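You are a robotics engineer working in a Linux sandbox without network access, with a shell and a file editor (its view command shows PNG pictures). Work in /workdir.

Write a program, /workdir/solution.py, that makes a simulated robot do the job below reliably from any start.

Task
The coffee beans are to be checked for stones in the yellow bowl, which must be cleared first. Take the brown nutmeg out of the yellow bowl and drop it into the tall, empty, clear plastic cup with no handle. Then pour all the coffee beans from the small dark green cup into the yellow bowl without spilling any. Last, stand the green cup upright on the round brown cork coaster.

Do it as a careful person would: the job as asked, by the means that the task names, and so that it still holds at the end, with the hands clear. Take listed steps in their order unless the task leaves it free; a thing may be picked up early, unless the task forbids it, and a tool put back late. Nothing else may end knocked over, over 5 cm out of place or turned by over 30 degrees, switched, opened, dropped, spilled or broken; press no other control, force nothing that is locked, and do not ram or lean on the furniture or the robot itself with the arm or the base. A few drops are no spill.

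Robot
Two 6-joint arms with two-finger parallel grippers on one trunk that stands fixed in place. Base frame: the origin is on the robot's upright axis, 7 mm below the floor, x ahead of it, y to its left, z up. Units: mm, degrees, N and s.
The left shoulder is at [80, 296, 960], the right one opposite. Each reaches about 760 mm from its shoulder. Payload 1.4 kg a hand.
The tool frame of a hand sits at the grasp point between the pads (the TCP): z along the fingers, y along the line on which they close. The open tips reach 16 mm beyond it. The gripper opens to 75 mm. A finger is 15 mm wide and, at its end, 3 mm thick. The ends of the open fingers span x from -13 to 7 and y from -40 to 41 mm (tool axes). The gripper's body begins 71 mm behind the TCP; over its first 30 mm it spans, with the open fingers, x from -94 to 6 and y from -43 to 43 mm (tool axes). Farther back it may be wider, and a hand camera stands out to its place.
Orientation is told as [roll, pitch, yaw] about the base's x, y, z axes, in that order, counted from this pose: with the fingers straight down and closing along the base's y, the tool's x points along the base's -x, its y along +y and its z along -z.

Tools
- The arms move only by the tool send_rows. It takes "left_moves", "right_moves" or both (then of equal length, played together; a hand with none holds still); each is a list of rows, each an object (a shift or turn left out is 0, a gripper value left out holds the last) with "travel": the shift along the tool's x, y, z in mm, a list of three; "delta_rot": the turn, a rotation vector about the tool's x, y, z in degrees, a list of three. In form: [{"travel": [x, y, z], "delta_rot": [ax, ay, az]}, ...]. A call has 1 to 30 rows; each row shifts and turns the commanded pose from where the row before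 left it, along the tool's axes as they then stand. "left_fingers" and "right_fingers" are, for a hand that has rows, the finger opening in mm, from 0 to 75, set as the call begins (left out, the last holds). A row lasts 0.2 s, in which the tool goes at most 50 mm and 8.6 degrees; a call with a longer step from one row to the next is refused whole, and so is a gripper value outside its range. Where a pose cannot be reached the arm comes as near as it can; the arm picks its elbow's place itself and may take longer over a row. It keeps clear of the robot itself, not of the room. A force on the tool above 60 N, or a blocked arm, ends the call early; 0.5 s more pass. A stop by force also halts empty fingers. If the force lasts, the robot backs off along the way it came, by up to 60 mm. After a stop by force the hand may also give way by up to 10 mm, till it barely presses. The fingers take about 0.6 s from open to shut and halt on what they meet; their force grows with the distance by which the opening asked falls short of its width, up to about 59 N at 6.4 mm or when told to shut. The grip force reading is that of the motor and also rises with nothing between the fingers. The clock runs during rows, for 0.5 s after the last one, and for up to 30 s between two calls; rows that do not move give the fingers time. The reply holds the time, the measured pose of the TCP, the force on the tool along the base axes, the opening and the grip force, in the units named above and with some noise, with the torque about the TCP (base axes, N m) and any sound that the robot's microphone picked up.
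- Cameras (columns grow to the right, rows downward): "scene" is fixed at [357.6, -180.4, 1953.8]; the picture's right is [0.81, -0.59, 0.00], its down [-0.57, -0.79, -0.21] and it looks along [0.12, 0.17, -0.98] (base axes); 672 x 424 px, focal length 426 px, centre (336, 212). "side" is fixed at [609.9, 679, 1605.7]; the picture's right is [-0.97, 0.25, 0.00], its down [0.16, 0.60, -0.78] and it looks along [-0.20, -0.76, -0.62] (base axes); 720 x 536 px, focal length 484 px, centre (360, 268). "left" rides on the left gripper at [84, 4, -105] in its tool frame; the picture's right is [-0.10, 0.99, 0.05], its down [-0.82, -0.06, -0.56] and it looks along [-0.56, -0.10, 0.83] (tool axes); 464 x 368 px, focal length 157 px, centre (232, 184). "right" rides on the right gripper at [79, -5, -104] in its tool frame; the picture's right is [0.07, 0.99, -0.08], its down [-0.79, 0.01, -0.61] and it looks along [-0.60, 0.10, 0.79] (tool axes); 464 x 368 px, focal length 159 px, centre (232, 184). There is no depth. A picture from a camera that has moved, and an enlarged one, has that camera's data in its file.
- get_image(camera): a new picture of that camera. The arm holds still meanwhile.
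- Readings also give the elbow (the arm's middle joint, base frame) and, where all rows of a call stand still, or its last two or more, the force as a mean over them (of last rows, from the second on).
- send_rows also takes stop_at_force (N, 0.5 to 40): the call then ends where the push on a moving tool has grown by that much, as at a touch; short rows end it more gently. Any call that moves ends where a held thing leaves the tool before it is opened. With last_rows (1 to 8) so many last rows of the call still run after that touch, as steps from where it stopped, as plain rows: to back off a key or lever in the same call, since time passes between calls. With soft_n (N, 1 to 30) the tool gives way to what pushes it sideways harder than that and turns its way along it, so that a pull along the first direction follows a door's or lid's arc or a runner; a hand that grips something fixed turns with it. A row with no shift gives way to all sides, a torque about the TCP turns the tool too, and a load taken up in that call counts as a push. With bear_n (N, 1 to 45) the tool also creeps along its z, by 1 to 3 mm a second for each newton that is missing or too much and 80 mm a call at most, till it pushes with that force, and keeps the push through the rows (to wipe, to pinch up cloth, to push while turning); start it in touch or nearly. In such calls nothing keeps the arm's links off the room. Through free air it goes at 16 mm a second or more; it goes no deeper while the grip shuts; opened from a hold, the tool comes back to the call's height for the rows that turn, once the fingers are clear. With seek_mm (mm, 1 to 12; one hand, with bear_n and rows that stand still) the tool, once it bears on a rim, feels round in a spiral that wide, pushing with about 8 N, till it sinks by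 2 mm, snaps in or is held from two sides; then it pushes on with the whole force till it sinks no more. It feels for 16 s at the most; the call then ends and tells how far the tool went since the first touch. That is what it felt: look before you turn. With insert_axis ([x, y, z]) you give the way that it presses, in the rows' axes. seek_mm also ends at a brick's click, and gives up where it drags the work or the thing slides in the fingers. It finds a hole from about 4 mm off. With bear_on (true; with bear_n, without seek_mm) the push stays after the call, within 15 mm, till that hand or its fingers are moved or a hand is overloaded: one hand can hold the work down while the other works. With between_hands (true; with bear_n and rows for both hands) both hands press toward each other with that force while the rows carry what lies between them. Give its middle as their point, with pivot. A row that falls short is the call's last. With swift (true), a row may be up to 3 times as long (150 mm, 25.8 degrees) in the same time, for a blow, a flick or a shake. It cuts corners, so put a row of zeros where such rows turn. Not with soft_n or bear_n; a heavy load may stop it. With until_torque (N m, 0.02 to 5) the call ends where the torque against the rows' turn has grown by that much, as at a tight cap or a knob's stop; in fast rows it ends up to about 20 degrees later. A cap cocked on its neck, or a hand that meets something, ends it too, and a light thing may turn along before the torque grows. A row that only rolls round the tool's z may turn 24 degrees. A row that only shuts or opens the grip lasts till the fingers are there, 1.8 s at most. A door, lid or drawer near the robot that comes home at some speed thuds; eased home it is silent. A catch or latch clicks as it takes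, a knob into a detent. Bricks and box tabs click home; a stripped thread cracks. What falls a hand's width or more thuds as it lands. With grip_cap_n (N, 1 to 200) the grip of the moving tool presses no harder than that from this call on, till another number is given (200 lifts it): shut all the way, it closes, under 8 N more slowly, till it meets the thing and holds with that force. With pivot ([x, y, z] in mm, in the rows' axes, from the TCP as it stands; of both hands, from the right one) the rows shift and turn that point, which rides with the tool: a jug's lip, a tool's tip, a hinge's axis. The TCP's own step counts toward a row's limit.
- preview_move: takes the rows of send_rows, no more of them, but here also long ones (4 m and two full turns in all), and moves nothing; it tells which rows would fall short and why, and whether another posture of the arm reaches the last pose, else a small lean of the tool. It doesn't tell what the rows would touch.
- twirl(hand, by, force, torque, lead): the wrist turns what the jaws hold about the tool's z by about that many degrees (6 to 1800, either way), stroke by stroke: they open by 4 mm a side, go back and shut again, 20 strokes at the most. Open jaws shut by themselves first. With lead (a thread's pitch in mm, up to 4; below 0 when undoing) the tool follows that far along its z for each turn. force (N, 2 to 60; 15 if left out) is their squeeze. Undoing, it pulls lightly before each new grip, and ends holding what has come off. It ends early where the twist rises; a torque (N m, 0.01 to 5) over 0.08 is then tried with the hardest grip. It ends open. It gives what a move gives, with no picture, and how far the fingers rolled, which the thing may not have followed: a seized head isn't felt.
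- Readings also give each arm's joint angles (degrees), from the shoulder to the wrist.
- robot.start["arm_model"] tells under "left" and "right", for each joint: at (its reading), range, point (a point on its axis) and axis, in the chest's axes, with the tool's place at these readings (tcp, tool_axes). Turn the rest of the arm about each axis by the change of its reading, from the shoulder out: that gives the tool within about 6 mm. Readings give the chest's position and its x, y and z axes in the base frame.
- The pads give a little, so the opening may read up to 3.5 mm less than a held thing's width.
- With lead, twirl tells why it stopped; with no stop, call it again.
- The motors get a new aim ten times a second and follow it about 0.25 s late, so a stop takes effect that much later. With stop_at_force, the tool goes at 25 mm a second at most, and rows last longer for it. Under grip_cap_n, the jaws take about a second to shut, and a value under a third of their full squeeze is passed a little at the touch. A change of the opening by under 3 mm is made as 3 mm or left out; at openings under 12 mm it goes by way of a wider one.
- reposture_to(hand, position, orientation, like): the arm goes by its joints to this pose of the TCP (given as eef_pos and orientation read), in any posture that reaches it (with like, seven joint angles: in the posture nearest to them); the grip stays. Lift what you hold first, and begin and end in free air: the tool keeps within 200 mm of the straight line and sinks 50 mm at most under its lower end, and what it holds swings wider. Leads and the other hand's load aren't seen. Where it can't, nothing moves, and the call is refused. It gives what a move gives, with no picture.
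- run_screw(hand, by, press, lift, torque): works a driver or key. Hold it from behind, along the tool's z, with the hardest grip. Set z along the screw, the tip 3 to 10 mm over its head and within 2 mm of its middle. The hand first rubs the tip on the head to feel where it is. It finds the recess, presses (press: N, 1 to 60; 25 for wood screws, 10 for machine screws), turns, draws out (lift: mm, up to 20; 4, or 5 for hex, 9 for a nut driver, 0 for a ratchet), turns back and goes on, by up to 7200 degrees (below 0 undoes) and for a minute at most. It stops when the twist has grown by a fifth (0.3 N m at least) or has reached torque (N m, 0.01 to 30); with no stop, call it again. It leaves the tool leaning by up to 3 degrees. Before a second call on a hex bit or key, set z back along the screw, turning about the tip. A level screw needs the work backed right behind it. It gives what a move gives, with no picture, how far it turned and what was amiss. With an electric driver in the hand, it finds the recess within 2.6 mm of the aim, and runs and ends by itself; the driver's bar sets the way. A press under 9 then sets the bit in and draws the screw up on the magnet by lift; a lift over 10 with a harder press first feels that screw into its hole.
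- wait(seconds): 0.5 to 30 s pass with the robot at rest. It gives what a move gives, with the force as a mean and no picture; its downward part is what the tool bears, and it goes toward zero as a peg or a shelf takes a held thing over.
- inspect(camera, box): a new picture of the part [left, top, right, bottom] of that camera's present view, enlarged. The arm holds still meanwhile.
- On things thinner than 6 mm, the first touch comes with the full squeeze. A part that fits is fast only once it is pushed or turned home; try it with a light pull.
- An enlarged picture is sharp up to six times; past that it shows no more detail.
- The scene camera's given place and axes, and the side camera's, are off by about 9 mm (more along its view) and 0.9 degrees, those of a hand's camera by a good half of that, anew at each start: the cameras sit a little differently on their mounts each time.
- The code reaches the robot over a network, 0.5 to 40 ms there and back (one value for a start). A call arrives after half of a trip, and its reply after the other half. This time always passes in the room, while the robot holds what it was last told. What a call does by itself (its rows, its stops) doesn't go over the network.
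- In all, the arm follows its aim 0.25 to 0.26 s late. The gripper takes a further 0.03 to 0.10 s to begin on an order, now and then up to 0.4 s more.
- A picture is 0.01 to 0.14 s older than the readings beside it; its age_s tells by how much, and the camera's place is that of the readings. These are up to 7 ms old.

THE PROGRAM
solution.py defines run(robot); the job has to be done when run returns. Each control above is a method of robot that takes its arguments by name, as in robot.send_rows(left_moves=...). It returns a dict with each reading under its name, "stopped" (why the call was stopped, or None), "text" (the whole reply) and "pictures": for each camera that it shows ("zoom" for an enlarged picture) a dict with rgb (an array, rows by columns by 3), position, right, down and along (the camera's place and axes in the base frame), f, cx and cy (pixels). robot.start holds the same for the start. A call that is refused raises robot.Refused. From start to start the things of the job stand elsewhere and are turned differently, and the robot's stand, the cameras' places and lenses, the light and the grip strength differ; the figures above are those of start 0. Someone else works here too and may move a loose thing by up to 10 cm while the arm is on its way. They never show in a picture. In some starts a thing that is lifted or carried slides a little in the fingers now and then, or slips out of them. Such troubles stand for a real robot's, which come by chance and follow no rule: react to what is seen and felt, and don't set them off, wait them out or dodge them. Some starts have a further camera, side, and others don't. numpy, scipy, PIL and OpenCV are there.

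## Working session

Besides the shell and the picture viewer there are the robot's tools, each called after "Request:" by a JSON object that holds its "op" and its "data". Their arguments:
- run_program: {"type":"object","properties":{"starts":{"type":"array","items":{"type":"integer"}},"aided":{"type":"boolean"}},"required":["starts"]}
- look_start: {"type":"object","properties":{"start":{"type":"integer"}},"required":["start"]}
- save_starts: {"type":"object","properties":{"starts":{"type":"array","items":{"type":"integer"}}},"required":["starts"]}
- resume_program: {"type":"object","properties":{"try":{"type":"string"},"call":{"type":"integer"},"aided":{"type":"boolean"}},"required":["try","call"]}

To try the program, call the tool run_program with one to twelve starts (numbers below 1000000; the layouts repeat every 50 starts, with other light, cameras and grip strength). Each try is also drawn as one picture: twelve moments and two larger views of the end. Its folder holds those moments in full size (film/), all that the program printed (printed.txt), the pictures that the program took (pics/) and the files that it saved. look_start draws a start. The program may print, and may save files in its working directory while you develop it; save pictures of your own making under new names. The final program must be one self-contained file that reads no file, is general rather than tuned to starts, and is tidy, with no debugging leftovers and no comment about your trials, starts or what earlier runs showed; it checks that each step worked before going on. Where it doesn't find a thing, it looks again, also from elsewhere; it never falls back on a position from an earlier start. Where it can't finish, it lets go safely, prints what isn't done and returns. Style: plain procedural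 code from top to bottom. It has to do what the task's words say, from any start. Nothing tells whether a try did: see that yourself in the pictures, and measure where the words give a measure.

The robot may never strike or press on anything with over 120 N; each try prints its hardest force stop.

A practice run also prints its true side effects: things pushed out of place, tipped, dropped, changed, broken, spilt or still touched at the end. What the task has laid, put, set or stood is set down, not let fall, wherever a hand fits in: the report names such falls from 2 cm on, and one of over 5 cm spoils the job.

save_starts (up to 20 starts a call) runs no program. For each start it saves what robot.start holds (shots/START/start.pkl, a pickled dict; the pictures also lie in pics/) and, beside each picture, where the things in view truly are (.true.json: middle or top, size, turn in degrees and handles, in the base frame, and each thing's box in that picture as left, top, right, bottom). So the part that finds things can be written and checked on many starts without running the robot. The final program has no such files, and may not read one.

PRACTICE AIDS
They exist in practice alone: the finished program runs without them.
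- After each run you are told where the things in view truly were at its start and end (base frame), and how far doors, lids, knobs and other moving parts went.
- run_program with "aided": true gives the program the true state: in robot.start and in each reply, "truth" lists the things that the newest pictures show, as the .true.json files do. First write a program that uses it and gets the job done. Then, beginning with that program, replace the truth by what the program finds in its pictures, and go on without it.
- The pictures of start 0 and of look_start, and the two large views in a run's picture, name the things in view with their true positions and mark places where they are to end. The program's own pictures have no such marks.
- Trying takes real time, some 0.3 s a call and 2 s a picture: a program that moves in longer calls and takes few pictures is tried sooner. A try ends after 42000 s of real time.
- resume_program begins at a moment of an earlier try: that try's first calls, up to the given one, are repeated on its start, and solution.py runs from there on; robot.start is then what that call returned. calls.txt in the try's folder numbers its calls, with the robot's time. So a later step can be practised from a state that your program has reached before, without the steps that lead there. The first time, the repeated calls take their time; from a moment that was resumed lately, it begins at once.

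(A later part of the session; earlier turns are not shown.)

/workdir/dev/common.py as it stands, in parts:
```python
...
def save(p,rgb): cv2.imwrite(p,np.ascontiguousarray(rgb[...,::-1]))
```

Request:
{"op": "run_program", "data": {"starts": [922020,228159,484475,696741,246303,895854,202984,945356,515423,927937,306145,178832]}}

```text
start 922020: the program ran to its end; ended at 148 s after 116 calls; force stops 0; side effects: none; picture: runs/038_start922020/film.png
truly, at the start (base frame, mm): nutmeg middle [582.0, -112.0, 892.0], turned -86.0 degrees; shaker cup middle [448.0, -301.0, 954.0], turned -39.0 degrees; coffee bean cup middle [491.0, 24.0, 912.0], turned -28.0 degrees; yellow bowl middle [582.0, -112.0, 910.0], turned -86.0 degrees; coaster middle [599.0, 224.0, 882.0], turned -125.0 degrees; coffee tin middle [543.0, 457.0, 924.0], turned -69.0 degrees; glass middle [461.0, -329.0, 627.0], turned 121.0 degrees; glass middle [497.0, -419.0, 627.0], turned 115.0 degrees; plate middle [508.0, 237.0, 666.0], turned -45.0 degrees; plate middle [508.0, 237.0, 661.0], turned 44.0 degrees; plate middle [508.0, 237.0, 655.0], turned -120.0 degrees; plate middle [508.0, 238.0, 649.0], turned -21.0 degrees; plate middle [507.0, 237.0, 643.0], turned 132.0 degrees; plate middle [508.0, 237.0, 638.0], turned -96.0 degrees; ramekin middle [481.0, -542.0, 602.0], turned -78.0 degrees; plate middle [508.0, 237.0, 632.0], turned 13.0 degrees
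truly, at the end (base frame, mm): nutmeg middle [453.0, -303.0, 892.0], turned -100.0 degrees; shaker cup middle [448.0, -299.0, 954.0], turned -38.0 degrees; coffee bean cup middle [599.0, 222.0, 918.0], turned 127.0 degrees; yellow bowl middle [582.0, -112.0, 910.0], turned -86.0 degrees; coaster middle [600.0, 224.0, 882.0], turned -125.0 degrees; coffee tin middle [543.0, 457.0, 924.0], turned -69.0 degrees
truly, parts that move: milk frother switch slides from 0 (shut) to 16 (open) mm: 0 at the start, 0 to 0 on the way, 0 at the end

start 228159: the program ran to its end; ended at 129 s after 107 calls; force stops 0; side effects: none; picture: runs/038_start228159/film.png
truly, at the start (base frame, mm): nutmeg middle [582.0, -36.0, 902.0], turned -96.0 degrees; shaker cup middle [558.0, -262.0, 964.0], turned 88.0 degrees; coffee bean cup middle [548.0, 113.0, 922.0], turned -54.0 degrees; yellow bowl middle [582.0, -36.0, 920.0], turned -96.0 degrees; coaster middle [502.0, 288.0, 892.0], turned -31.0 degrees; glass middle [445.0, -304.0, 637.0], turned 104.0 degrees; glass middle [462.0, -214.0, 637.0], turned 99.0 degrees; tall glass middle [461.0, 183.0, 657.0], turned -69.0 degrees; ramekin middle [408.0, -422.0, 612.0], turned -88.0 degrees; plate middle [574.0, 339.0, 676.0], turned -56.0 degrees; plate middle [573.0, 339.0, 671.0], turned 34.0 degrees; glass middle [471.0, -124.0, 637.0], turned 61.0 degrees; plate middle [573.0, 339.0, 665.0], turned -130.0 degrees; tall glass middle [568.0, -326.0, 657.0], turned -153.0 degrees; plate middle [574.0, 340.0, 659.0], turned -32.0 degrees; plate middle [573.0, 339.0, 653.0], turned 121.0 degrees
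truly, at the end (base frame, mm): nutmeg middle [578.0, -268.0, 903.0], turned -108.0 degrees; shaker cup middle [558.0, -262.0, 964.0], turned 88.0 degrees; coffee bean cup middle [504.0, 294.0, 928.0], turned -28.0 degrees; yellow bowl middle [582.0, -36.0, 920.0], turned -96.0 degrees; coaster middle [504.0, 286.0, 892.0], turned -31.0 degrees; microwave door middle [227.0, -655.0, 1115.0], turned to 0.0 degrees (shut 0.0, open 100.0); microwave time dial middle [-18.0, -601.0, 1120.0], turned to -0.0 degrees (shut 0.0, open 330.0)
truly, parts that move: milk frother switch slides from 0 (shut) to 16 (open) mm: 0 at the start, 0 to 0 on the way, 0 at the end; microwave door turns from 0 (shut) to 100 (open) degrees: 0 at the start, 0 to 0 on the way, 0 at the end; microwave time dial turns from 0 (shut) to 330 (open) degrees: -0 at the start, -0 to -0 on the way, -0 at the end; coffee maker switch slides from 0 (shut) to 16 (open) mm: 0 at the start, 0 to 0 on the way, 0 at the end

start 484475: the program ran to its end; ended at 124 s after 100 calls; force stops 0; side effects: none; picture: runs/038_start484475/film.png
truly, at the start (base frame, mm): nutmeg middle [519.0, -49.0, 896.0], turned -92.0 degrees; shaker cup middle [423.0, -281.0, 958.0], turned 59.0 degrees; coffee bean cup middle [602.0, 158.0, 915.0], turned 125.0 degrees; yellow bowl middle [519.0, -49.0, 913.0], turned -92.0 degrees; coaster middle [464.0, 315.0, 886.0], turned 119.0 degrees; microwave door middle [209.0, -681.0, 1109.0], turned to 0.0 degrees (shut 0.0, open 100.0); microwave stop button middle [-18.0, -655.0, 1017.0], slid to -0.0 (shut 0.0, open 2.0); coffee tin middle [543.0, 521.0, 928.0], turned -75.0 degrees; plate middle [486.0, 334.0, 670.0], turned -52.0 degrees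; plate middle [485.0, 334.0, 665.0], turned 38.0 degrees; plate middle [485.0, 334.0, 659.0], turned -126.0 degrees; plate middle [485.0, 334.0, 652.0], turned -28.0 degrees; microwave turntable middle [192.0, -876.0, 1021.0], turned to 0.0 degrees (shut 0.0, open 90.0); tall glass middle [379.0, 154.0, 650.0], turned -56.0 degrees; plate middle [485.0, 334.0, 647.0], turned 125.0 degrees; plate middle [485.0, 334.0, 641.0], turned -103.0 degrees
truly, at the end (base frame, mm): nutmeg middle [424.0, -335.0, 896.0], turned -126.0 degrees; shaker cup middle [433.0, -346.0, 958.0], turned 58.0 degrees; coffee bean cup middle [477.0, 311.0, 921.0], turned 137.0 degrees; yellow bowl middle [520.0, -50.0, 913.0], turned -93.0 degrees; coaster middle [471.0, 310.0, 886.0], turned 118.0 degrees; microwave door middle [209.0, -681.0, 1109.0], turned to 0.0 degrees (shut 0.0, open 100.0); coffee tin middle [543.0, 521.0, 928.0], turned -75.0 degrees
truly, parts that move: microwave door turns from 0 (shut) to 100 (open) degrees: 0 at the start, 0 to 0 on the way, 0 at the end; microwave stop button slides from 0 (shut) to 2 (open) mm: -0 at the start, -0 to -0 on the way, -0 at the end; microwave turntable turns from 0 (shut) to 90 (open) degrees: 0 at the start, 0 to 0 on the way, 0 at the end; milk frother switch slides from 0 (shut) to 16 (open) mm: 0 at the start, 0 to 0 on the way, 0 at the end; milk frother whisk turns from 0 (shut) to 360 (open) degrees: 0 at the start, 0 to 0 on the way, 0 at the end; coffee maker switch slides from 0 (shut) to 16 (open) mm: 0 at the start, 0 to 0 on the way, 0 at the end

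start 696741: the program ran to its end; ended at 127 s after 106 calls; force stops 0; side effects: none; picture: runs/038_start696741/film.png
truly, at the start (base frame, mm): nutmeg middle [493.0, -69.0, 889.0], turned -91.0 degrees; shaker cup middle [510.0, -217.0, 951.0], turned 8.0 degrees; coffee bean cup middle [602.0, 96.0, 909.0], turned 13.0 degrees; yellow bowl middle [493.0, -69.0, 907.0], turned -91.0 degrees; coaster middle [460.0, 197.0, 879.0], turned 155.0 degrees; coffee tin middle [502.0, 501.0, 921.0], turned -73.0 degrees; glass middle [372.0, -241.0, 624.0], turned 146.0 degrees; tall glass middle [384.0, 178.0, 644.0], turned 15.0 degrees; plate middle [484.0, 402.0, 663.0], turned -50.0 degrees; plate middle [483.0, 402.0, 658.0], turned 39.0 degrees; plate middle [483.0, 402.0, 652.0], turned -125.0 degrees; glass middle [425.0, -159.0, 624.0], turned 104.0 degrees; plate middle [484.0, 402.0, 646.0], turned -26.0 degrees; plate middle [483.0, 402.0, 640.0], turned 127.0 degrees; plate middle [484.0, 402.0, 635.0], turned -101.0 degrees; ramekin middle [391.0, -372.0, 599.0], turned -82.0 degrees
truly, at the end (base frame, mm): nutmeg middle [449.0, -229.0, 889.0], turned -114.0 degrees; shaker cup middle [431.0, -226.0, 951.0], turned 16.0 degrees; coffee bean cup middle [457.0, 194.0, 915.0], turned 13.0 degrees; yellow bowl middle [493.0, -68.0, 907.0], turned -91.0 degrees; coaster middle [460.0, 196.0, 879.0], turned 155.0 degrees; microwave door middle [233.0, -621.0, 1102.0], turned to 0.0 degrees (shut 0.0, open 100.0); coffee tin middle [502.0, 501.0, 921.0], turned -73.0 degrees
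truly, parts that move: milk frother switch slides from 0 (shut) to 16 (open) mm: 0 at the start, 0 to 0 on the way, 0 at the end; microwave door turns from 0 (shut) to 100 (open) degrees: 0 at the start, 0 to 0 on the way, 0 at the end; coffee maker switch slides from 0 (shut) to 16 (open) mm: 0 at the start, 0 to 0 on the way, 0 at the end

start 246303: the program ran to its end; ended at 167 s after 130 calls; force stops 0; side effects: none; picture: runs/038_start246303/film.png
truly, at the start (base frame, mm): nutmeg middle [579.0, -103.0, 894.0], turned -86.0 degrees; shaker cup middle [555.0, -270.0, 956.0], turned 32.0 degrees; coffee bean cup middle [662.0, 64.0, 914.0], turned -60.0 degrees; yellow bowl middle [579.0, -103.0, 912.0], turned -86.0 degrees; coaster middle [554.0, 323.0, 885.0], turned -14.0 degrees; coffee tin middle [538.0, 465.0, 927.0], turned -68.0 degrees; plate middle [498.0, 321.0, 669.0], turned -45.0 degrees; plate middle [498.0, 321.0, 663.0], turned 44.0 degrees; plate middle [498.0, 321.0, 657.0], turned -119.0 degrees; glass middle [437.0, -252.0, 629.0], turned 124.0 degrees; plate middle [498.0, 321.0, 651.0], turned -21.0 degrees; plate middle [498.0, 321.0, 645.0], turned 132.0 degrees; plate middle [498.0, 321.0, 640.0], turned -96.0 degrees; plate middle [498.0, 321.0, 634.0], turned 13.0 degrees; plate middle [498.0, 321.0, 629.0], turned -141.0 degrees; glass middle [490.0, -335.0, 629.0], turned 115.0 degrees
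truly, at the end (base frame, mm): nutmeg middle [551.0, -282.0, 894.0], turned -24.0 degrees; shaker cup middle [555.0, -270.0, 956.0], turned 32.0 degrees; coffee bean cup middle [556.0, 325.0, 920.0], turned -43.0 degrees; yellow bowl middle [581.0, -102.0, 912.0], turned -86.0 degrees; coaster middle [554.0, 323.0, 885.0], turned -14.0 degrees; coffee tin middle [538.0, 465.0, 927.0], turned -68.0 degrees; microwave door middle [340.0, -719.0, 1107.0], turned to 0.0 degrees (shut 0.0, open 100.0); microwave time dial middle [89.0, -712.0, 1112.0], turned to -0.0 degrees (shut 0.0, open 330.0)
truly, parts that move: microwave door turns from 0 (shut) to 100 (open) degrees: 0 at the start, 0 to 0 on the way, 0 at the end; microwave time dial turns from 0 (shut) to 330 (open) degrees: -0 at the start, -0 to -0 on the way, -0 at the end; milk frother switch slides from 0 (shut) to 16 (open) mm: 0 at the start, 0 to 0 on the way, 0 at the end; coffee maker switch slides from 0 (shut) to 16 (open) mm: 0 at the start, 0 to 0 on the way, 0 at the end

start 895854: the program ran to its end; ended at 192 s after 157 calls; force stops 0; side effects: none; picture: runs/038_start895854/film.png
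truly, at the start (base frame, mm): nutmeg middle [531.0, -273.0, 898.0], turned -95.0 degrees; shaker cup middle [443.0, -544.0, 960.0], turned 28.0 degrees; coffee bean cup middle [622.0, -125.0, 918.0], turned -61.0 degrees; yellow bowl middle [531.0, -273.0, 916.0], turned -95.0 degrees; coaster middle [642.0, -15.0, 888.0], turned -138.0 degrees; coffee tin middle [583.0, 295.0, 930.0], turned -78.0 degrees; plate middle [520.0, 153.0, 672.0], turned -54.0 degrees; plate middle [519.0, 153.0, 667.0], turned 35.0 degrees; plate middle [519.0, 153.0, 661.0], turned -129.0 degrees; ramekin middle [370.0, -612.0, 608.0], turned -87.0 degrees; plate middle [520.0, 153.0, 655.0], turned -31.0 degrees; glass middle [404.0, -492.0, 633.0], turned 105.0 degrees; plate middle [519.0, 153.0, 649.0], turned 122.0 degrees; plate middle [520.0, 153.0, 644.0], turned -106.0 degrees; plate middle [520.0, 153.0, 638.0], turned 4.0 degrees; plate middle [519.0, 153.0, 632.0], turned -151.0 degrees
truly, at the end (base frame, mm): nutmeg middle [457.0, -559.0, 898.0], turned -133.0 degrees; shaker cup middle [443.0, -544.0, 960.0], turned 28.0 degrees; coffee bean cup middle [646.0, -11.0, 924.0], turned -30.0 degrees; yellow bowl middle [531.0, -273.0, 916.0], turned -95.0 degrees; coaster middle [646.0, -17.0, 888.0], turned -138.0 degrees; coffee tin middle [583.0, 295.0, 930.0], turned -78.0 degrees
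truly, parts that move: microwave stop button slides from 0 (shut) to 2 (open) mm: -0 at the start, -0 to -0 on the way, -0 at the end; microwave door turns from 0 (shut) to 100 (open) degrees: 0 at the start, 0 to 0 on the way, 0 at the end; microwave start button slides from 0 (shut) to 2 (open) mm: -0 at the start, -0 to -0 on the way, -0 at the end; microwave time dial turns from 0 (shut) to 330 (open) degrees: -0 at the start, -0 to -0 on the way, -0 at the end; milk frother switch slides from 0 (shut) to 16 (open) mm: 0 at the start, 0 to 0 on the way, 0 at the end; coffee maker switch slides from 0 (shut) to 16 (open) mm: 0 at the start, 0 to 0 on the way, 0 at the end

start 202984: the program ran to its end; ended at 129 s after 118 calls; force stops 0; side effects: none; picture: runs/038_start202984/film.png
truly, at the start (base frame, mm): nutmeg middle [569.0, -68.0, 900.0], turned -87.0 degrees; shaker cup middle [545.0, -323.0, 961.0], turned 34.0 degrees; coffee bean cup middle [496.0, 81.0, 919.0], turned 76.0 degrees; yellow bowl middle [569.0, -68.0, 917.0], turned -87.0 degrees; coaster middle [451.0, 326.0, 889.0], turned 73.0 degrees; plate middle [501.0, 310.0, 674.0], turned -46.0 degrees; plate middle [501.0, 310.0, 668.0], turned 43.0 degrees; glass middle [445.0, -258.0, 634.0], turned 83.0 degrees; plate middle [501.0, 310.0, 662.0], turned -121.0 degrees; plate middle [501.0, 310.0, 656.0], turned -22.0 degrees; plate middle [500.0, 310.0, 650.0], turned 130.0 degrees; coffee tin middle [541.0, 501.0, 931.0], turned -70.0 degrees; plate middle [501.0, 310.0, 645.0], turned -98.0 degrees; glass middle [477.0, -345.0, 634.0], turned 114.0 degrees; plate middle [501.0, 310.0, 639.0], turned 12.0 degrees; plate middle [500.0, 310.0, 634.0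], turned -143.0 degrees
truly, at the end (base frame, mm): nutmeg middle [534.0, -337.0, 900.0], turned -27.0 degrees; shaker cup middle [545.0, -323.0, 961.0], turned 34.0 degrees; coffee bean cup middle [448.0, 325.0, 925.0], turned 117.0 degrees; yellow bowl middle [570.0, -69.0, 917.0], turned -88.0 degrees; coaster middle [451.0, 326.0, 889.0], turned 73.0 degrees; coffee tin middle [541.0, 501.0, 931.0], turned -70.0 degrees; microwave door middle [318.0, -727.0, 1112.0], turned to 0.0 degrees (shut 0.0, open 100.0)
truly, parts that move: microwave door turns from 0 (shut) to 100 (open) degrees: 0 at the start, 0 to 0 on the way, 0 at the end; milk frother switch slides from 0 (shut) to 16 (open) mm: 0 at the start, 0 to 0 on the way, 0 at the end; milk frother whisk turns from 0 (shut) to 360 (open) degrees: 0 at the start, 0 to 0 on the way, 0 at the end; coffee maker switch slides from 0 (shut) to 16 (open) mm: 0 at the start, 0 to 0 on the way, 0 at the end

start 945356: the program ran to its end; ended at 124 s after 93 calls; force stops 0; side effects: none; picture: runs/038_start945356/film.png
truly, at the start (base frame, mm): nutmeg middle [593.0, -88.0, 887.0], turned -94.0 degrees; shaker cup middle [446.0, -279.0, 949.0], turned 2.0 degrees; coffee bean cup middle [503.0, 115.0, 906.0], turned 74.0 degrees; yellow bowl middle [593.0, -88.0, 904.0], turned -94.0 degrees; coaster middle [569.0, 329.0, 877.0], turned -48.0 degrees; plate middle [570.0, 286.0, 661.0], turned -53.0 degrees; plate middle [570.0, 286.0, 656.0], turned 36.0 degrees; plate middle [570.0, 285.0, 650.0], turned -128.0 degrees; coffee tin middle [634.0, 480.0, 919.0], turned -77.0 degrees; plate middle [570.0, 286.0, 643.0], turned -29.0 degrees; plate middle [569.0, 286.0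, 638.0], turned 123.0 degrees; glass middle [428.0, -380.0, 621.0], turned 76.0 degrees; plate middle [570.0, 286.0, 632.0], turned -105.0 degrees; plate middle [570.0, 286.0, 626.0], turned 5.0 degrees; plate middle [569.0, 286.0, 621.0], turned -150.0 degrees; plate middle [570.0, 286.0, 615.0], turned -28.0 degrees
truly, at the end (base frame, mm): nutmeg middle [438.0, -273.0, 887.0], turned -97.0 degrees; shaker cup middle [446.0, -279.0, 949.0], turned 2.0 degrees; coffee bean cup middle [569.0, 331.0, 913.0], turned -128.0 degrees; yellow bowl middle [597.0, -87.0, 904.0], turned -96.0 degrees; coaster middle [571.0, 330.0, 877.0], turned -48.0 degrees; microwave door middle [262.0, -721.0, 1100.0], turned to 0.0 degrees (shut 0.0, open 100.0); coffee tin middle [634.0, 480.0, 919.0], turned -77.0 degrees
truly, parts that move: microwave door turns from 0 (shut) to 100 (open) degrees: 0 at the start, 0 to 0 on the way, 0 at the end; microwave stop button slides from 0 (shut) to 2 (open) mm: -0 at the start, -0 to -0 on the way, -0 at the end; microwave start button slides from 0 (shut) to 2 (open) mm: -0 at the start, -0 to -0 on the way, -0 at the end; milk frother switch slides from 0 (shut) to 16 (open) mm: 0 at the start, 0 to 0 on the way, 0 at the end

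start 515423: the program ran to its end; ended at 124 s after 97 calls; force stops 0; side effects: none; picture: runs/038_start515423/film.png
truly, at the start (base frame, mm): nutmeg middle [545.0, -34.0, 893.0], turned -96.0 degrees; shaker cup middle [527.0, -268.0, 955.0], turned -170.0 degrees; coffee bean cup middle [462.0, 189.0, 913.0], turned -67.0 degrees; yellow bowl middle [545.0, -34.0, 911.0], turned -96.0 degrees; coaster middle [631.0, 221.0, 883.0], turned -97.0 degrees; microwave door middle [189.0, -664.0, 1106.0], turned to 0.0 degrees (shut 0.0, open 100.0); microwave stop button middle [-36.0, -622.0, 1014.0], slid to -0.0 (shut 0.0, open 2.0); microwave time dial middle [-57.0, -611.0, 1110.0], turned to -0.0 degrees (shut 0.0, open 330.0); microwave start button middle [-80.0, -617.0, 1014.0], slid to -0.0 (shut 0.0, open 2.0); coffee tin middle [608.0, 532.0, 925.0], turned -79.0 degrees; microwave turntable middle [158.0, -857.0, 1018.0], turned to 0.0 degrees (shut 0.0, open 90.0); toaster oven door middle [171.0, -713.0, 1369.0], turned to -0.0 degrees (shut 0.0, open 88.0); plate middle [535.0, 330.0, 667.0], turned -56.0 degrees; plate middle [535.0, 330.0, 662.0], turned 34.0 degrees; plate middle [535.0, 330.0, 656.0], turned -130.0 degrees; plate middle [535.0, 330.0, 650.0], turned -32.0 degrees
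truly, at the end (base frame, mm): nutmeg middle [534.0, -271.0, 894.0], turned -119.0 degrees; shaker cup middle [527.0, -268.0, 955.0], turned -170.0 degrees; coffee bean cup middle [625.0, 222.0, 919.0], turned -65.0 degrees; yellow bowl middle [545.0, -34.0, 911.0], turned -96.0 degrees; coaster middle [634.0, 221.0, 883.0], turned -96.0 degrees; microwave door middle [189.0, -664.0, 1106.0], turned to 0.0 degrees (shut 0.0, open 100.0); coffee tin middle [608.0, 532.0, 925.0], turned -79.0 degrees
truly, parts that move: microwave door turns from 0 (shut) to 100 (open) degrees: 0 at the start, 0 to 0 on the way, 0 at the end; microwave stop button slides from 0 (shut) to 2 (open) mm: -0 at the start, -0 to -0 on the way, -0 at the end; microwave time dial turns from 0 (shut) to 330 (open) degrees: -0 at the start, -0 to -0 on the way, -0 at the end; microwave start button slides from 0 (shut) to 2 (open) mm: -0 at the start, -0 to -0 on the way, -0 at the end; microwave turntable turns from 0 (shut) to 90 (open) degrees: 0 at the start, 0 to 0 on the way, 0 at the end; toaster oven door turns from 0 (shut) to 88 (open) degrees: -0 at the start, -0 to -0 on the way, -0 at the end; milk frother switch slides from 0 (shut) to 16 (open) mm: 0 at the start, 0 to 0 on the way, 0 at the end; coffee maker switch slides from 0 (shut) to 16 (open) mm: 0 at the start, 0 to 0 on the way, 0 at the end

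start 927937: the program ran to its end; ended at 124 s after 102 calls; force stops 0; side effects: none; picture: runs/038_start927937/film.png
truly, at the start (base frame, mm): nutmeg middle [579.0, -35.0, 899.0], turned -90.0 degrees; shaker cup middle [440.0, -228.0, 961.0], turned -37.0 degrees; coffee bean cup middle [481.0, 117.0, 918.0], turned -175.0 degrees; yellow bowl middle [579.0, -35.0, 916.0], turned -90.0 degrees; coaster middle [547.0, 247.0, 889.0], turned 77.0 degrees; microwave door middle [297.0, -646.0, 1112.0], turned to 0.0 degrees (shut 0.0, open 100.0); coffee tin middle [577.0, 535.0, 931.0], turned -72.0 degrees; plate middle [528.0, 381.0, 673.0], turned -49.0 degrees; tall glass middle [442.0, 179.0, 653.0], turned 22.0 degrees; plate middle [527.0, 381.0, 667.0], turned 40.0 degrees; plate middle [527.0, 381.0, 661.0], turned -123.0 degrees; plate middle [528.0, 382.0, 655.0], turned -25.0 degrees
truly, at the end (base frame, mm): nutmeg middle [441.0, -236.0, 899.0], turned -122.0 degrees; shaker cup middle [440.0, -228.0, 961.0], turned -37.0 degrees; coffee bean cup middle [548.0, 254.0, 925.0], turned -156.0 degrees; yellow bowl middle [579.0, -34.0, 916.0], turned -90.0 degrees; coaster middle [551.0, 249.0, 889.0], turned 77.0 degrees; microwave door middle [297.0, -646.0, 1112.0], turned to 0.0 degrees (shut 0.0, open 100.0); coffee tin middle [577.0, 535.0, 931.0], turned -72.0 degrees
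truly, parts that move: microwave door turns from 0 (shut) to 100 (open) degrees: 0 at the start, 0 to 0 on the way, 0 at the end; milk frother switch slides from 0 (shut) to 16 (open) mm: 0 at the start, 0 to 0 on the way, 0 at the end

start 306145: the program ran to its end; ended at 157 s after 124 calls; force stops 0; side effects: none; picture: runs/038_start306145/film.png
truly, at the start (base frame, mm): nutmeg middle [602.0, -109.0, 900.0], turned -88.0 degrees; shaker cup middle [520.0, -348.0, 962.0], turned -34.0 degrees; coffee bean cup middle [703.0, 60.0, 920.0], turned -153.0 degrees; yellow bowl middle [602.0, -109.0, 918.0], turned -88.0 degrees; coaster middle [661.0, 258.0, 891.0], turned -40.0 degrees; plate middle [495.0, 358.0, 675.0], turned -48.0 degrees; plate middle [495.0, 358.0, 669.0], turned 42.0 degrees; plate middle [495.0, 358.0, 663.0], turned -122.0 degrees; glass middle [449.0, -318.0, 635.0], turned 118.0 degrees; glass middle [427.0, -208.0, 635.0], turned 133.0 degrees; plate middle [495.0, 359.0, 657.0], turned -24.0 degrees; plate middle [494.0, 358.0, 651.0], turned 129.0 degrees; plate middle [495.0, 359.0, 646.0], turned -99.0 degrees; plate middle [495.0, 359.0, 640.0], turned 11.0 degrees; tall glass middle [450.0, 154.0, 655.0], turned -19.0 degrees; plate middle [494.0, 359.0, 635.0], turned -144.0 degrees
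truly, at the end (base frame, mm): nutmeg middle [529.0, -341.0, 900.0], turned -130.0 degrees; shaker cup middle [520.0, -348.0, 962.0], turned -34.0 degrees; coffee bean cup middle [652.0, 254.0, 926.0], turned -137.0 degrees; yellow bowl middle [602.0, -109.0, 918.0], turned -88.0 degrees; coaster middle [666.0, 258.0, 891.0], turned -39.0 degrees; microwave door middle [289.0, -674.0, 1113.0], turned to 0.0 degrees (shut 0.0, open 100.0); coffee tin middle [586.0, 461.0, 933.0], turned -71.0 degrees
truly, parts that move: milk frother switch slides from 0 (shut) to 16 (open) mm: 0 at the start, 0 to 0 on the way, 0 at the end; microwave door turns from 0 (shut) to 100 (open) degrees: 0 at the start, 0 to 0 on the way, 0 at the end; milk frother whisk turns from 0 (shut) to 360 (open) degrees: 0 at the start, 0 to 0 on the way, 0 at the end; coffee maker switch slides from 0 (shut) to 16 (open) mm: 0 at the start, 0 to 0 on the way, 0 at the end

start 178832: the program ran to its end; ended at 127 s after 97 calls; force stops 0; side effects: none; picture: runs/038_start178832/film.png
truly, at the start (base frame, mm): nutmeg middle [588.0, -86.0, 897.0], turned -89.0 degrees; shaker cup middle [455.0, -337.0, 959.0], turned -58.0 degrees; coffee bean cup middle [501.0, 108.0, 917.0], turned 174.0 degrees; yellow bowl middle [588.0, -86.0, 915.0], turned -89.0 degrees; coaster middle [613.0, 322.0, 887.0], turned 156.0 degrees; tall glass middle [481.0, 219.0, 652.0], turned -19.0 degrees; coffee tin middle [574.0, 483.0, 929.0], turned -71.0 degrees; glass middle [496.0, -260.0, 632.0], turned 139.0 degrees; plate middle [526.0, 423.0, 671.0], turned -48.0 degrees; plate middle [526.0, 423.0, 666.0], turned 42.0 degrees; plate middle [526.0, 423.0, 660.0],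 turned -122.0 degrees; ramekin middle [464.0, -353.0, 607.0], turned -80.0 degrees; plate middle [526.0, 424.0, 654.0], turned -24.0 degrees; glass middle [490.0, -140.0, 632.0], turned 106.0 degrees; plate middle [525.0, 423.0, 648.0], turned 129.0 degrees; plate middle [526.0, 423.0, 642.0], turned -99.0 degrees
truly, at the end (base frame, mm): nutmeg middle [457.0, -334.0, 897.0], turned -109.0 degrees; shaker cup middle [455.0, -337.0, 959.0], turned -58.0 degrees; coffee bean cup middle [615.0, 322.0, 923.0], turned -159.0 degrees; yellow bowl middle [588.0, -86.0, 915.0], turned -89.0 degrees; coaster middle [618.0, 321.0, 887.0], turned 156.0 degrees; microwave door middle [316.0, -608.0, 1110.0], turned to 0.0 degrees (shut 0.0, open 100.0); microwave stop button middle [88.0, -597.0, 1018.0], slid to -0.0 (shut 0.0, open 2.0); coffee tin middle [574.0, 483.0, 929.0], turned -71.0 degrees
truly, parts that move: microwave door turns from 0 (shut) to 100 (open) degrees: 0 at the start, 0 to 0 on the way, 0 at the end; microwave stop button slides from 0 (shut) to 2 (open) mm: -0 at the start, -0 to -0 on the way, -0 at the end; milk frother switch slides from 0 (shut) to 16 (open) mm: 0 at the start, 0 to 0 on the way, 0 at the end; coffee maker switch slides from 0 (shut) to 16 (open) mm: 0 at the start, 0 to 0 on the way, 0 at the end
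```

```bash
cd /workdir; md5sum solution.py; wc -l solution.py; ls runs | tail -15; ls runs/038_start306145 runs/038_start306145/film
```

```text
e6e0216170f544addc30f57d9d66e776  solution.py
1624 solution.py
036_start3049
036_start4040
037_start3046
038_start178832
038_start202984
038_start228159
038_start246303
038_start306145
038_start484475
038_start515423
038_start696741
038_start895854
038_start922020
038_start927937
038_start945356
runs/038_start306145:
calls.txt
film
film.png
pics
printed.txt
solution.py

runs/038_start306145/film:
00_0s.png
01_6s.png
02_20s.png
03_30s.png
04_42s.png
05_54s.png
06_74s.png
07_90s.png
08_104s.png
09_122s.png
10_145s.png
11_157s.png
```

```bash
cd /workdir; python3 -c "
from PIL import Image, ImageDraw
import glob
ds=sorted(glob.glob('runs/038_start*'))
ims=[Image.open(sorted(glob.glob(d+'/film/11_*'))[0]).convert('RGB') for d in ds]
print([i.size for i in ims]); print(Image.open(ds[0]+'/film.png').size)
"
```

```text
[(640, 400), (640, 400), (640, 400), (640, 400), (640, 400), (640, 400), (640, 400), (640, 400), (640, 400), (640, 400), (640, 400), (640, 400)]
(1280, 1000)
```

View /workdir/runs/038_start306145/film.png

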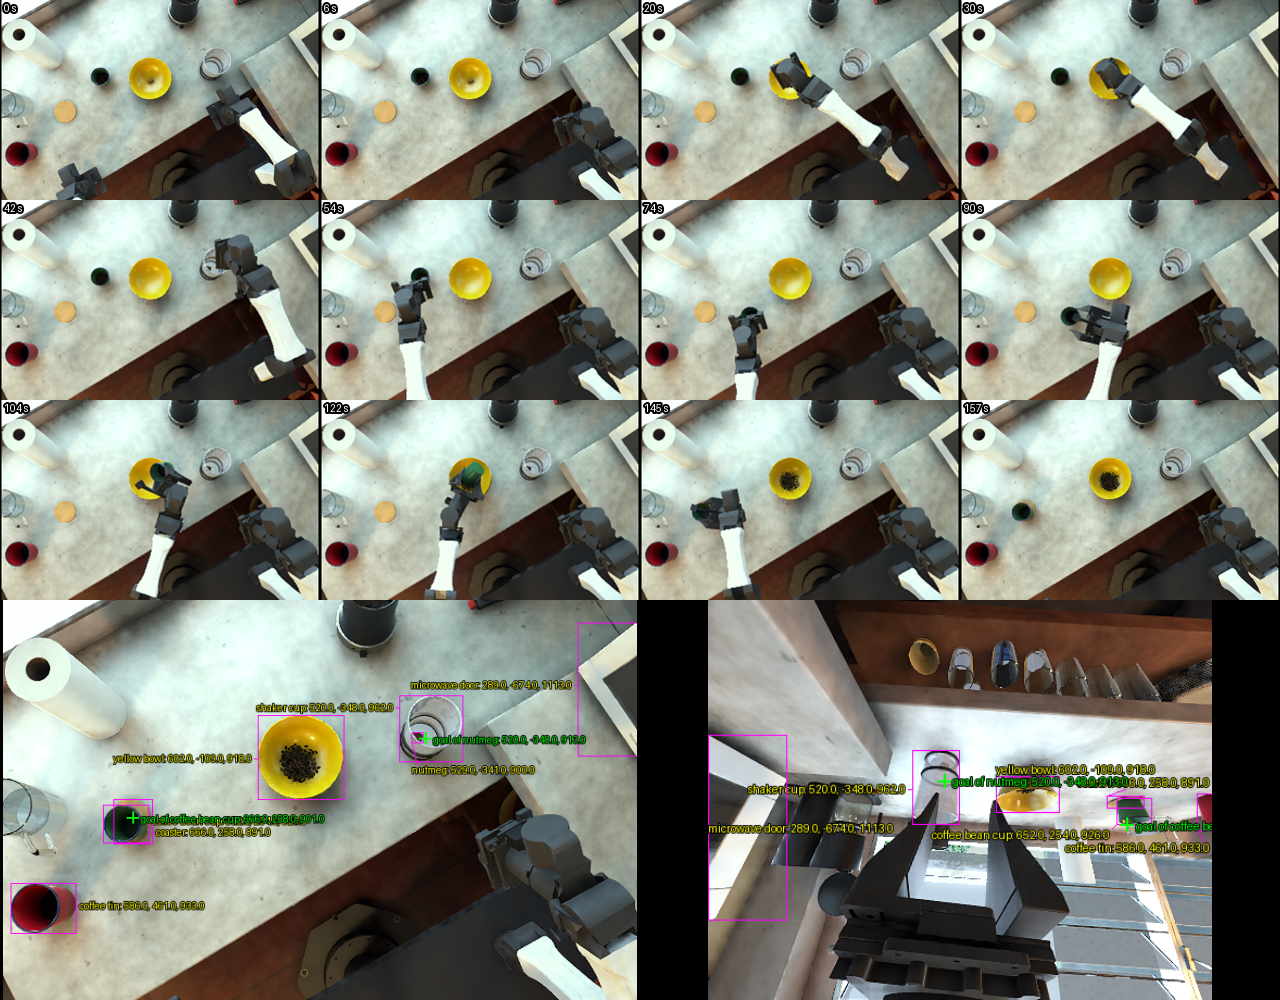

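```bash
cd /workdir; cat > dev/mont.py <<'EOF'
import sys, glob
from PIL import Image, ImageDraw
run=sys.argv[1]
ds=sorted(glob.glob('/workdir/runs/%s_start*'%run))
W,H=640,400
M=Image.new('RGB',(W*3,H*((len(ds)+2)//3)))
for k,d in enumerate(ds):
    im=Image.open(sorted(glob.glob(d+'/film/11_*'))[0]).convert('RGB')
    dr=ImageDraw.Draw(im); dr.rectangle([0,0,90,14],fill='black'); dr.text((2,2),d.split('start')[1],fill='white')
    M.paste(im,((k%3)*W,(k//3)*H))
M.save('/workdir/dev/mont_%s.png'%run)
EOF
python3 dev/mont.py 038; python3 - <<'EOF'
import json,glob
for f in sorted(glob.glob('/workdir/shots/*/pics/*scene*.true.json'))[:6]:
    t=json.load(open(f))
    t=t if isinstance(t,list) else t.get('things',t)
    for o in (t if isinstance(t,list) else t.values()):
        if isinstance(o,dict) and ('coaster' in str(o.get('name')) or 'bean cup' in str(o.get('name'))): print(f.split('/')[3],o)
EOF
```

```text
0 {'name': 'coffee bean cup', 'centre': [514.0, 162.0, 920.0], 'size': [72.0, 68.0, 65.0], 'yaw': -68.0, 'tilt': 0, 'foot_top_z': [887.0, 953.0], 'box': [283, 129, 313, 162]}
0 {'name': 'coaster', 'centre': [652.0, 246.0, 890.0], 'size': [97.0, 97.0, 6.0], 'yaw': 74.0, 'tilt': 0, 'foot_top_z': [887.0, 893.0], 'box': [306, 81, 342, 115]}
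1 {'name': 'coffee bean cup', 'centre': [477.0, 31.0, 909.0], 'size': [72.0, 68.0, 65.0], 'yaw': 4.0, 'tilt': 0, 'foot_top_z': [876.0, 941.0], 'box': [406, 202, 442, 240]}
1 {'name': 'coaster', 'centre': [488.0, 215.0, 879.0], 'size': [94.0, 94.0, 6.0], 'yaw': 121.0, 'tilt': 0, 'foot_top_z': [876.0, 882.0], 'box': [474, 180, 517, 220]}
10 {'name': 'coffee bean cup', 'centre': [565.0, 296.0, 906.0], 'size': [72.0, 68.0, 65.0], 'yaw': 11.0, 'tilt': 0, 'foot_top_z': [873.0, 939.0], 'box': [484, 210, 525, 249]}
10 {'name': 'coaster', 'centre': [506.0, 431.0, 877.0], 'size': [88.0, 88.0, 6.0], 'yaw': 120.0, 'tilt': 0, 'foot_top_z': [873.0, 880.0], 'box': [511, 159, 552, 198]}
11 {'name': 'coffee bean cup', 'centre': [663.0, 77.0, 913.0], 'size': [72.0, 68.0, 65.0], 'yaw': -62.0, 'tilt': 0, 'foot_top_z': [880.0, 946.0], 'box': [445, 214, 480, 249]}
11 {'name': 'coaster', 'centre': [518.0, 264.0, 883.0], 'size': [91.0, 91.0, 6.0], 'yaw': -142.0, 'tilt': 0, 'foot_top_z': [880.0, 886.0], 'box': [417, 131, 453, 164]}
12 {'name': 'coffee bean cup', 'centre': [471.0, -52.0, 920.0], 'size': [72.0, 68.0, 65.0], 'yaw': -71.0, 'tilt': 0, 'foot_top_z': [887.0, 953.0], 'box': [304, 231, 342, 271]}
12 {'name': 'coaster', 'centre': [494.0, 224.0, 890.0], 'size': [94.0, 94.0, 6.0], 'yaw': 82.0, 'tilt': 0, 'foot_top_z': [887.0, 893.0], 'box': [280, 118, 323, 157]}
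13 {'name': 'coffee bean cup', 'centre': [551.0, 158.0, 905.0], 'size': [72.0, 68.0, 65.0], 'yaw': 87.0, 'tilt': 0, 'foot_top_z': [872.0, 937.0], 'box': [207, 175, 249, 221]}
13 {'name': 'coaster', 'centre': [595.0, 279.0, 875.0], 'size': [92.0, 92.0, 6.0], 'yaw': 118.0, 'tilt': 0, 'foot_top_z': [872.0, 878.0], 'box': [144, 170, 193, 216]}
```

View /workdir/dev/mont_038.png

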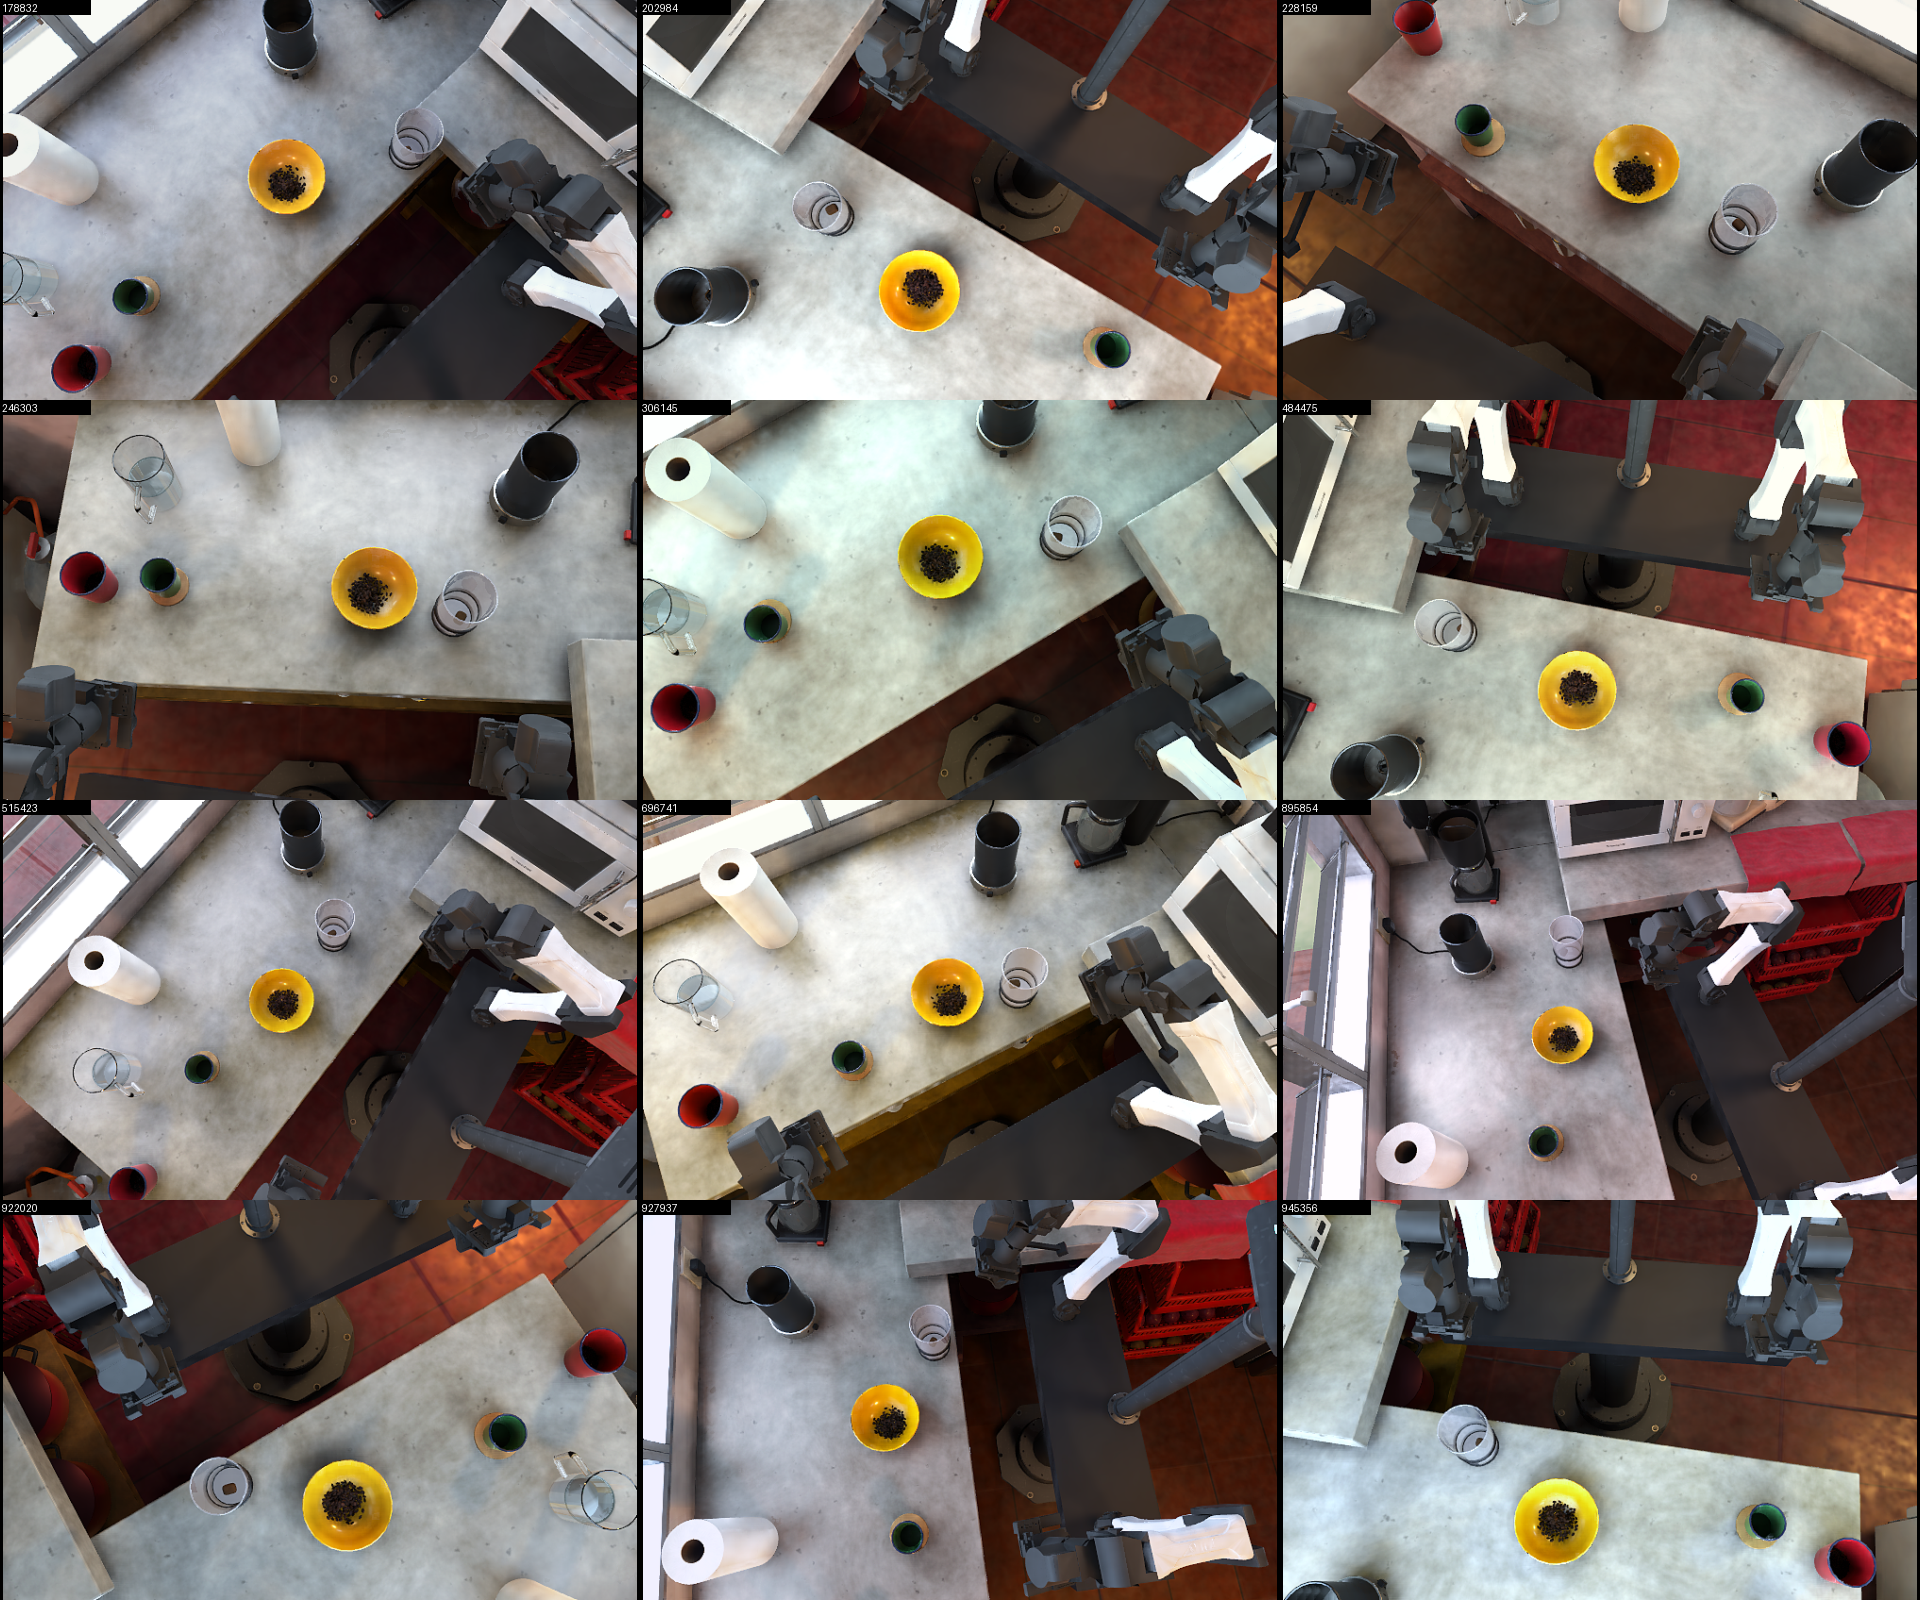

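```bash
cd /workdir; ls runs/038_start945356/pics | tail -8; tail -12 runs/038_start945356/calls.txt | cut -c1-200; python3 - <<'EOF'
import glob
from PIL import Image, ImageDraw
ds=sorted(glob.glob('/workdir/runs/038_start*'))
M=Image.new('RGB',(400*4,330*3))
for k,d in enumerate(ds):
    z=sorted(glob.glob(d+'/pics/*zoom*.png'))
    im=Image.open(z[-1]).convert('RGB'); im.thumbnail((400,330))
    dr=ImageDraw.Draw(im); dr.rectangle([0,0,160,14],fill='black'); dr.text((2,2),d.split('start')[1]+' '+z[-1].split('/')[-1],fill='white')
    M.paste(im,((k%4)*400,(k//4)*330))
M.save('/workdir/dev/cups_038.png')
EOF
```

```text
098_zoom.json
098_zoom.png
107_left.json
107_left.png
109_zoom.json
109_zoom.png
110_zoom.json
110_zoom.png
82 108.8 s get_image
83 109.0 s inspect
84 110.9 s send_rows
85 112.4 s send_rows
86 113.4 s send_rows
87 114.7 s send_rows
88 116.6 s send_rows
89 117.7 s send_rows
90 117.7 s get_image
91 123.7 s send_rows
92 123.7 s inspect
93 124.0 s inspect
```

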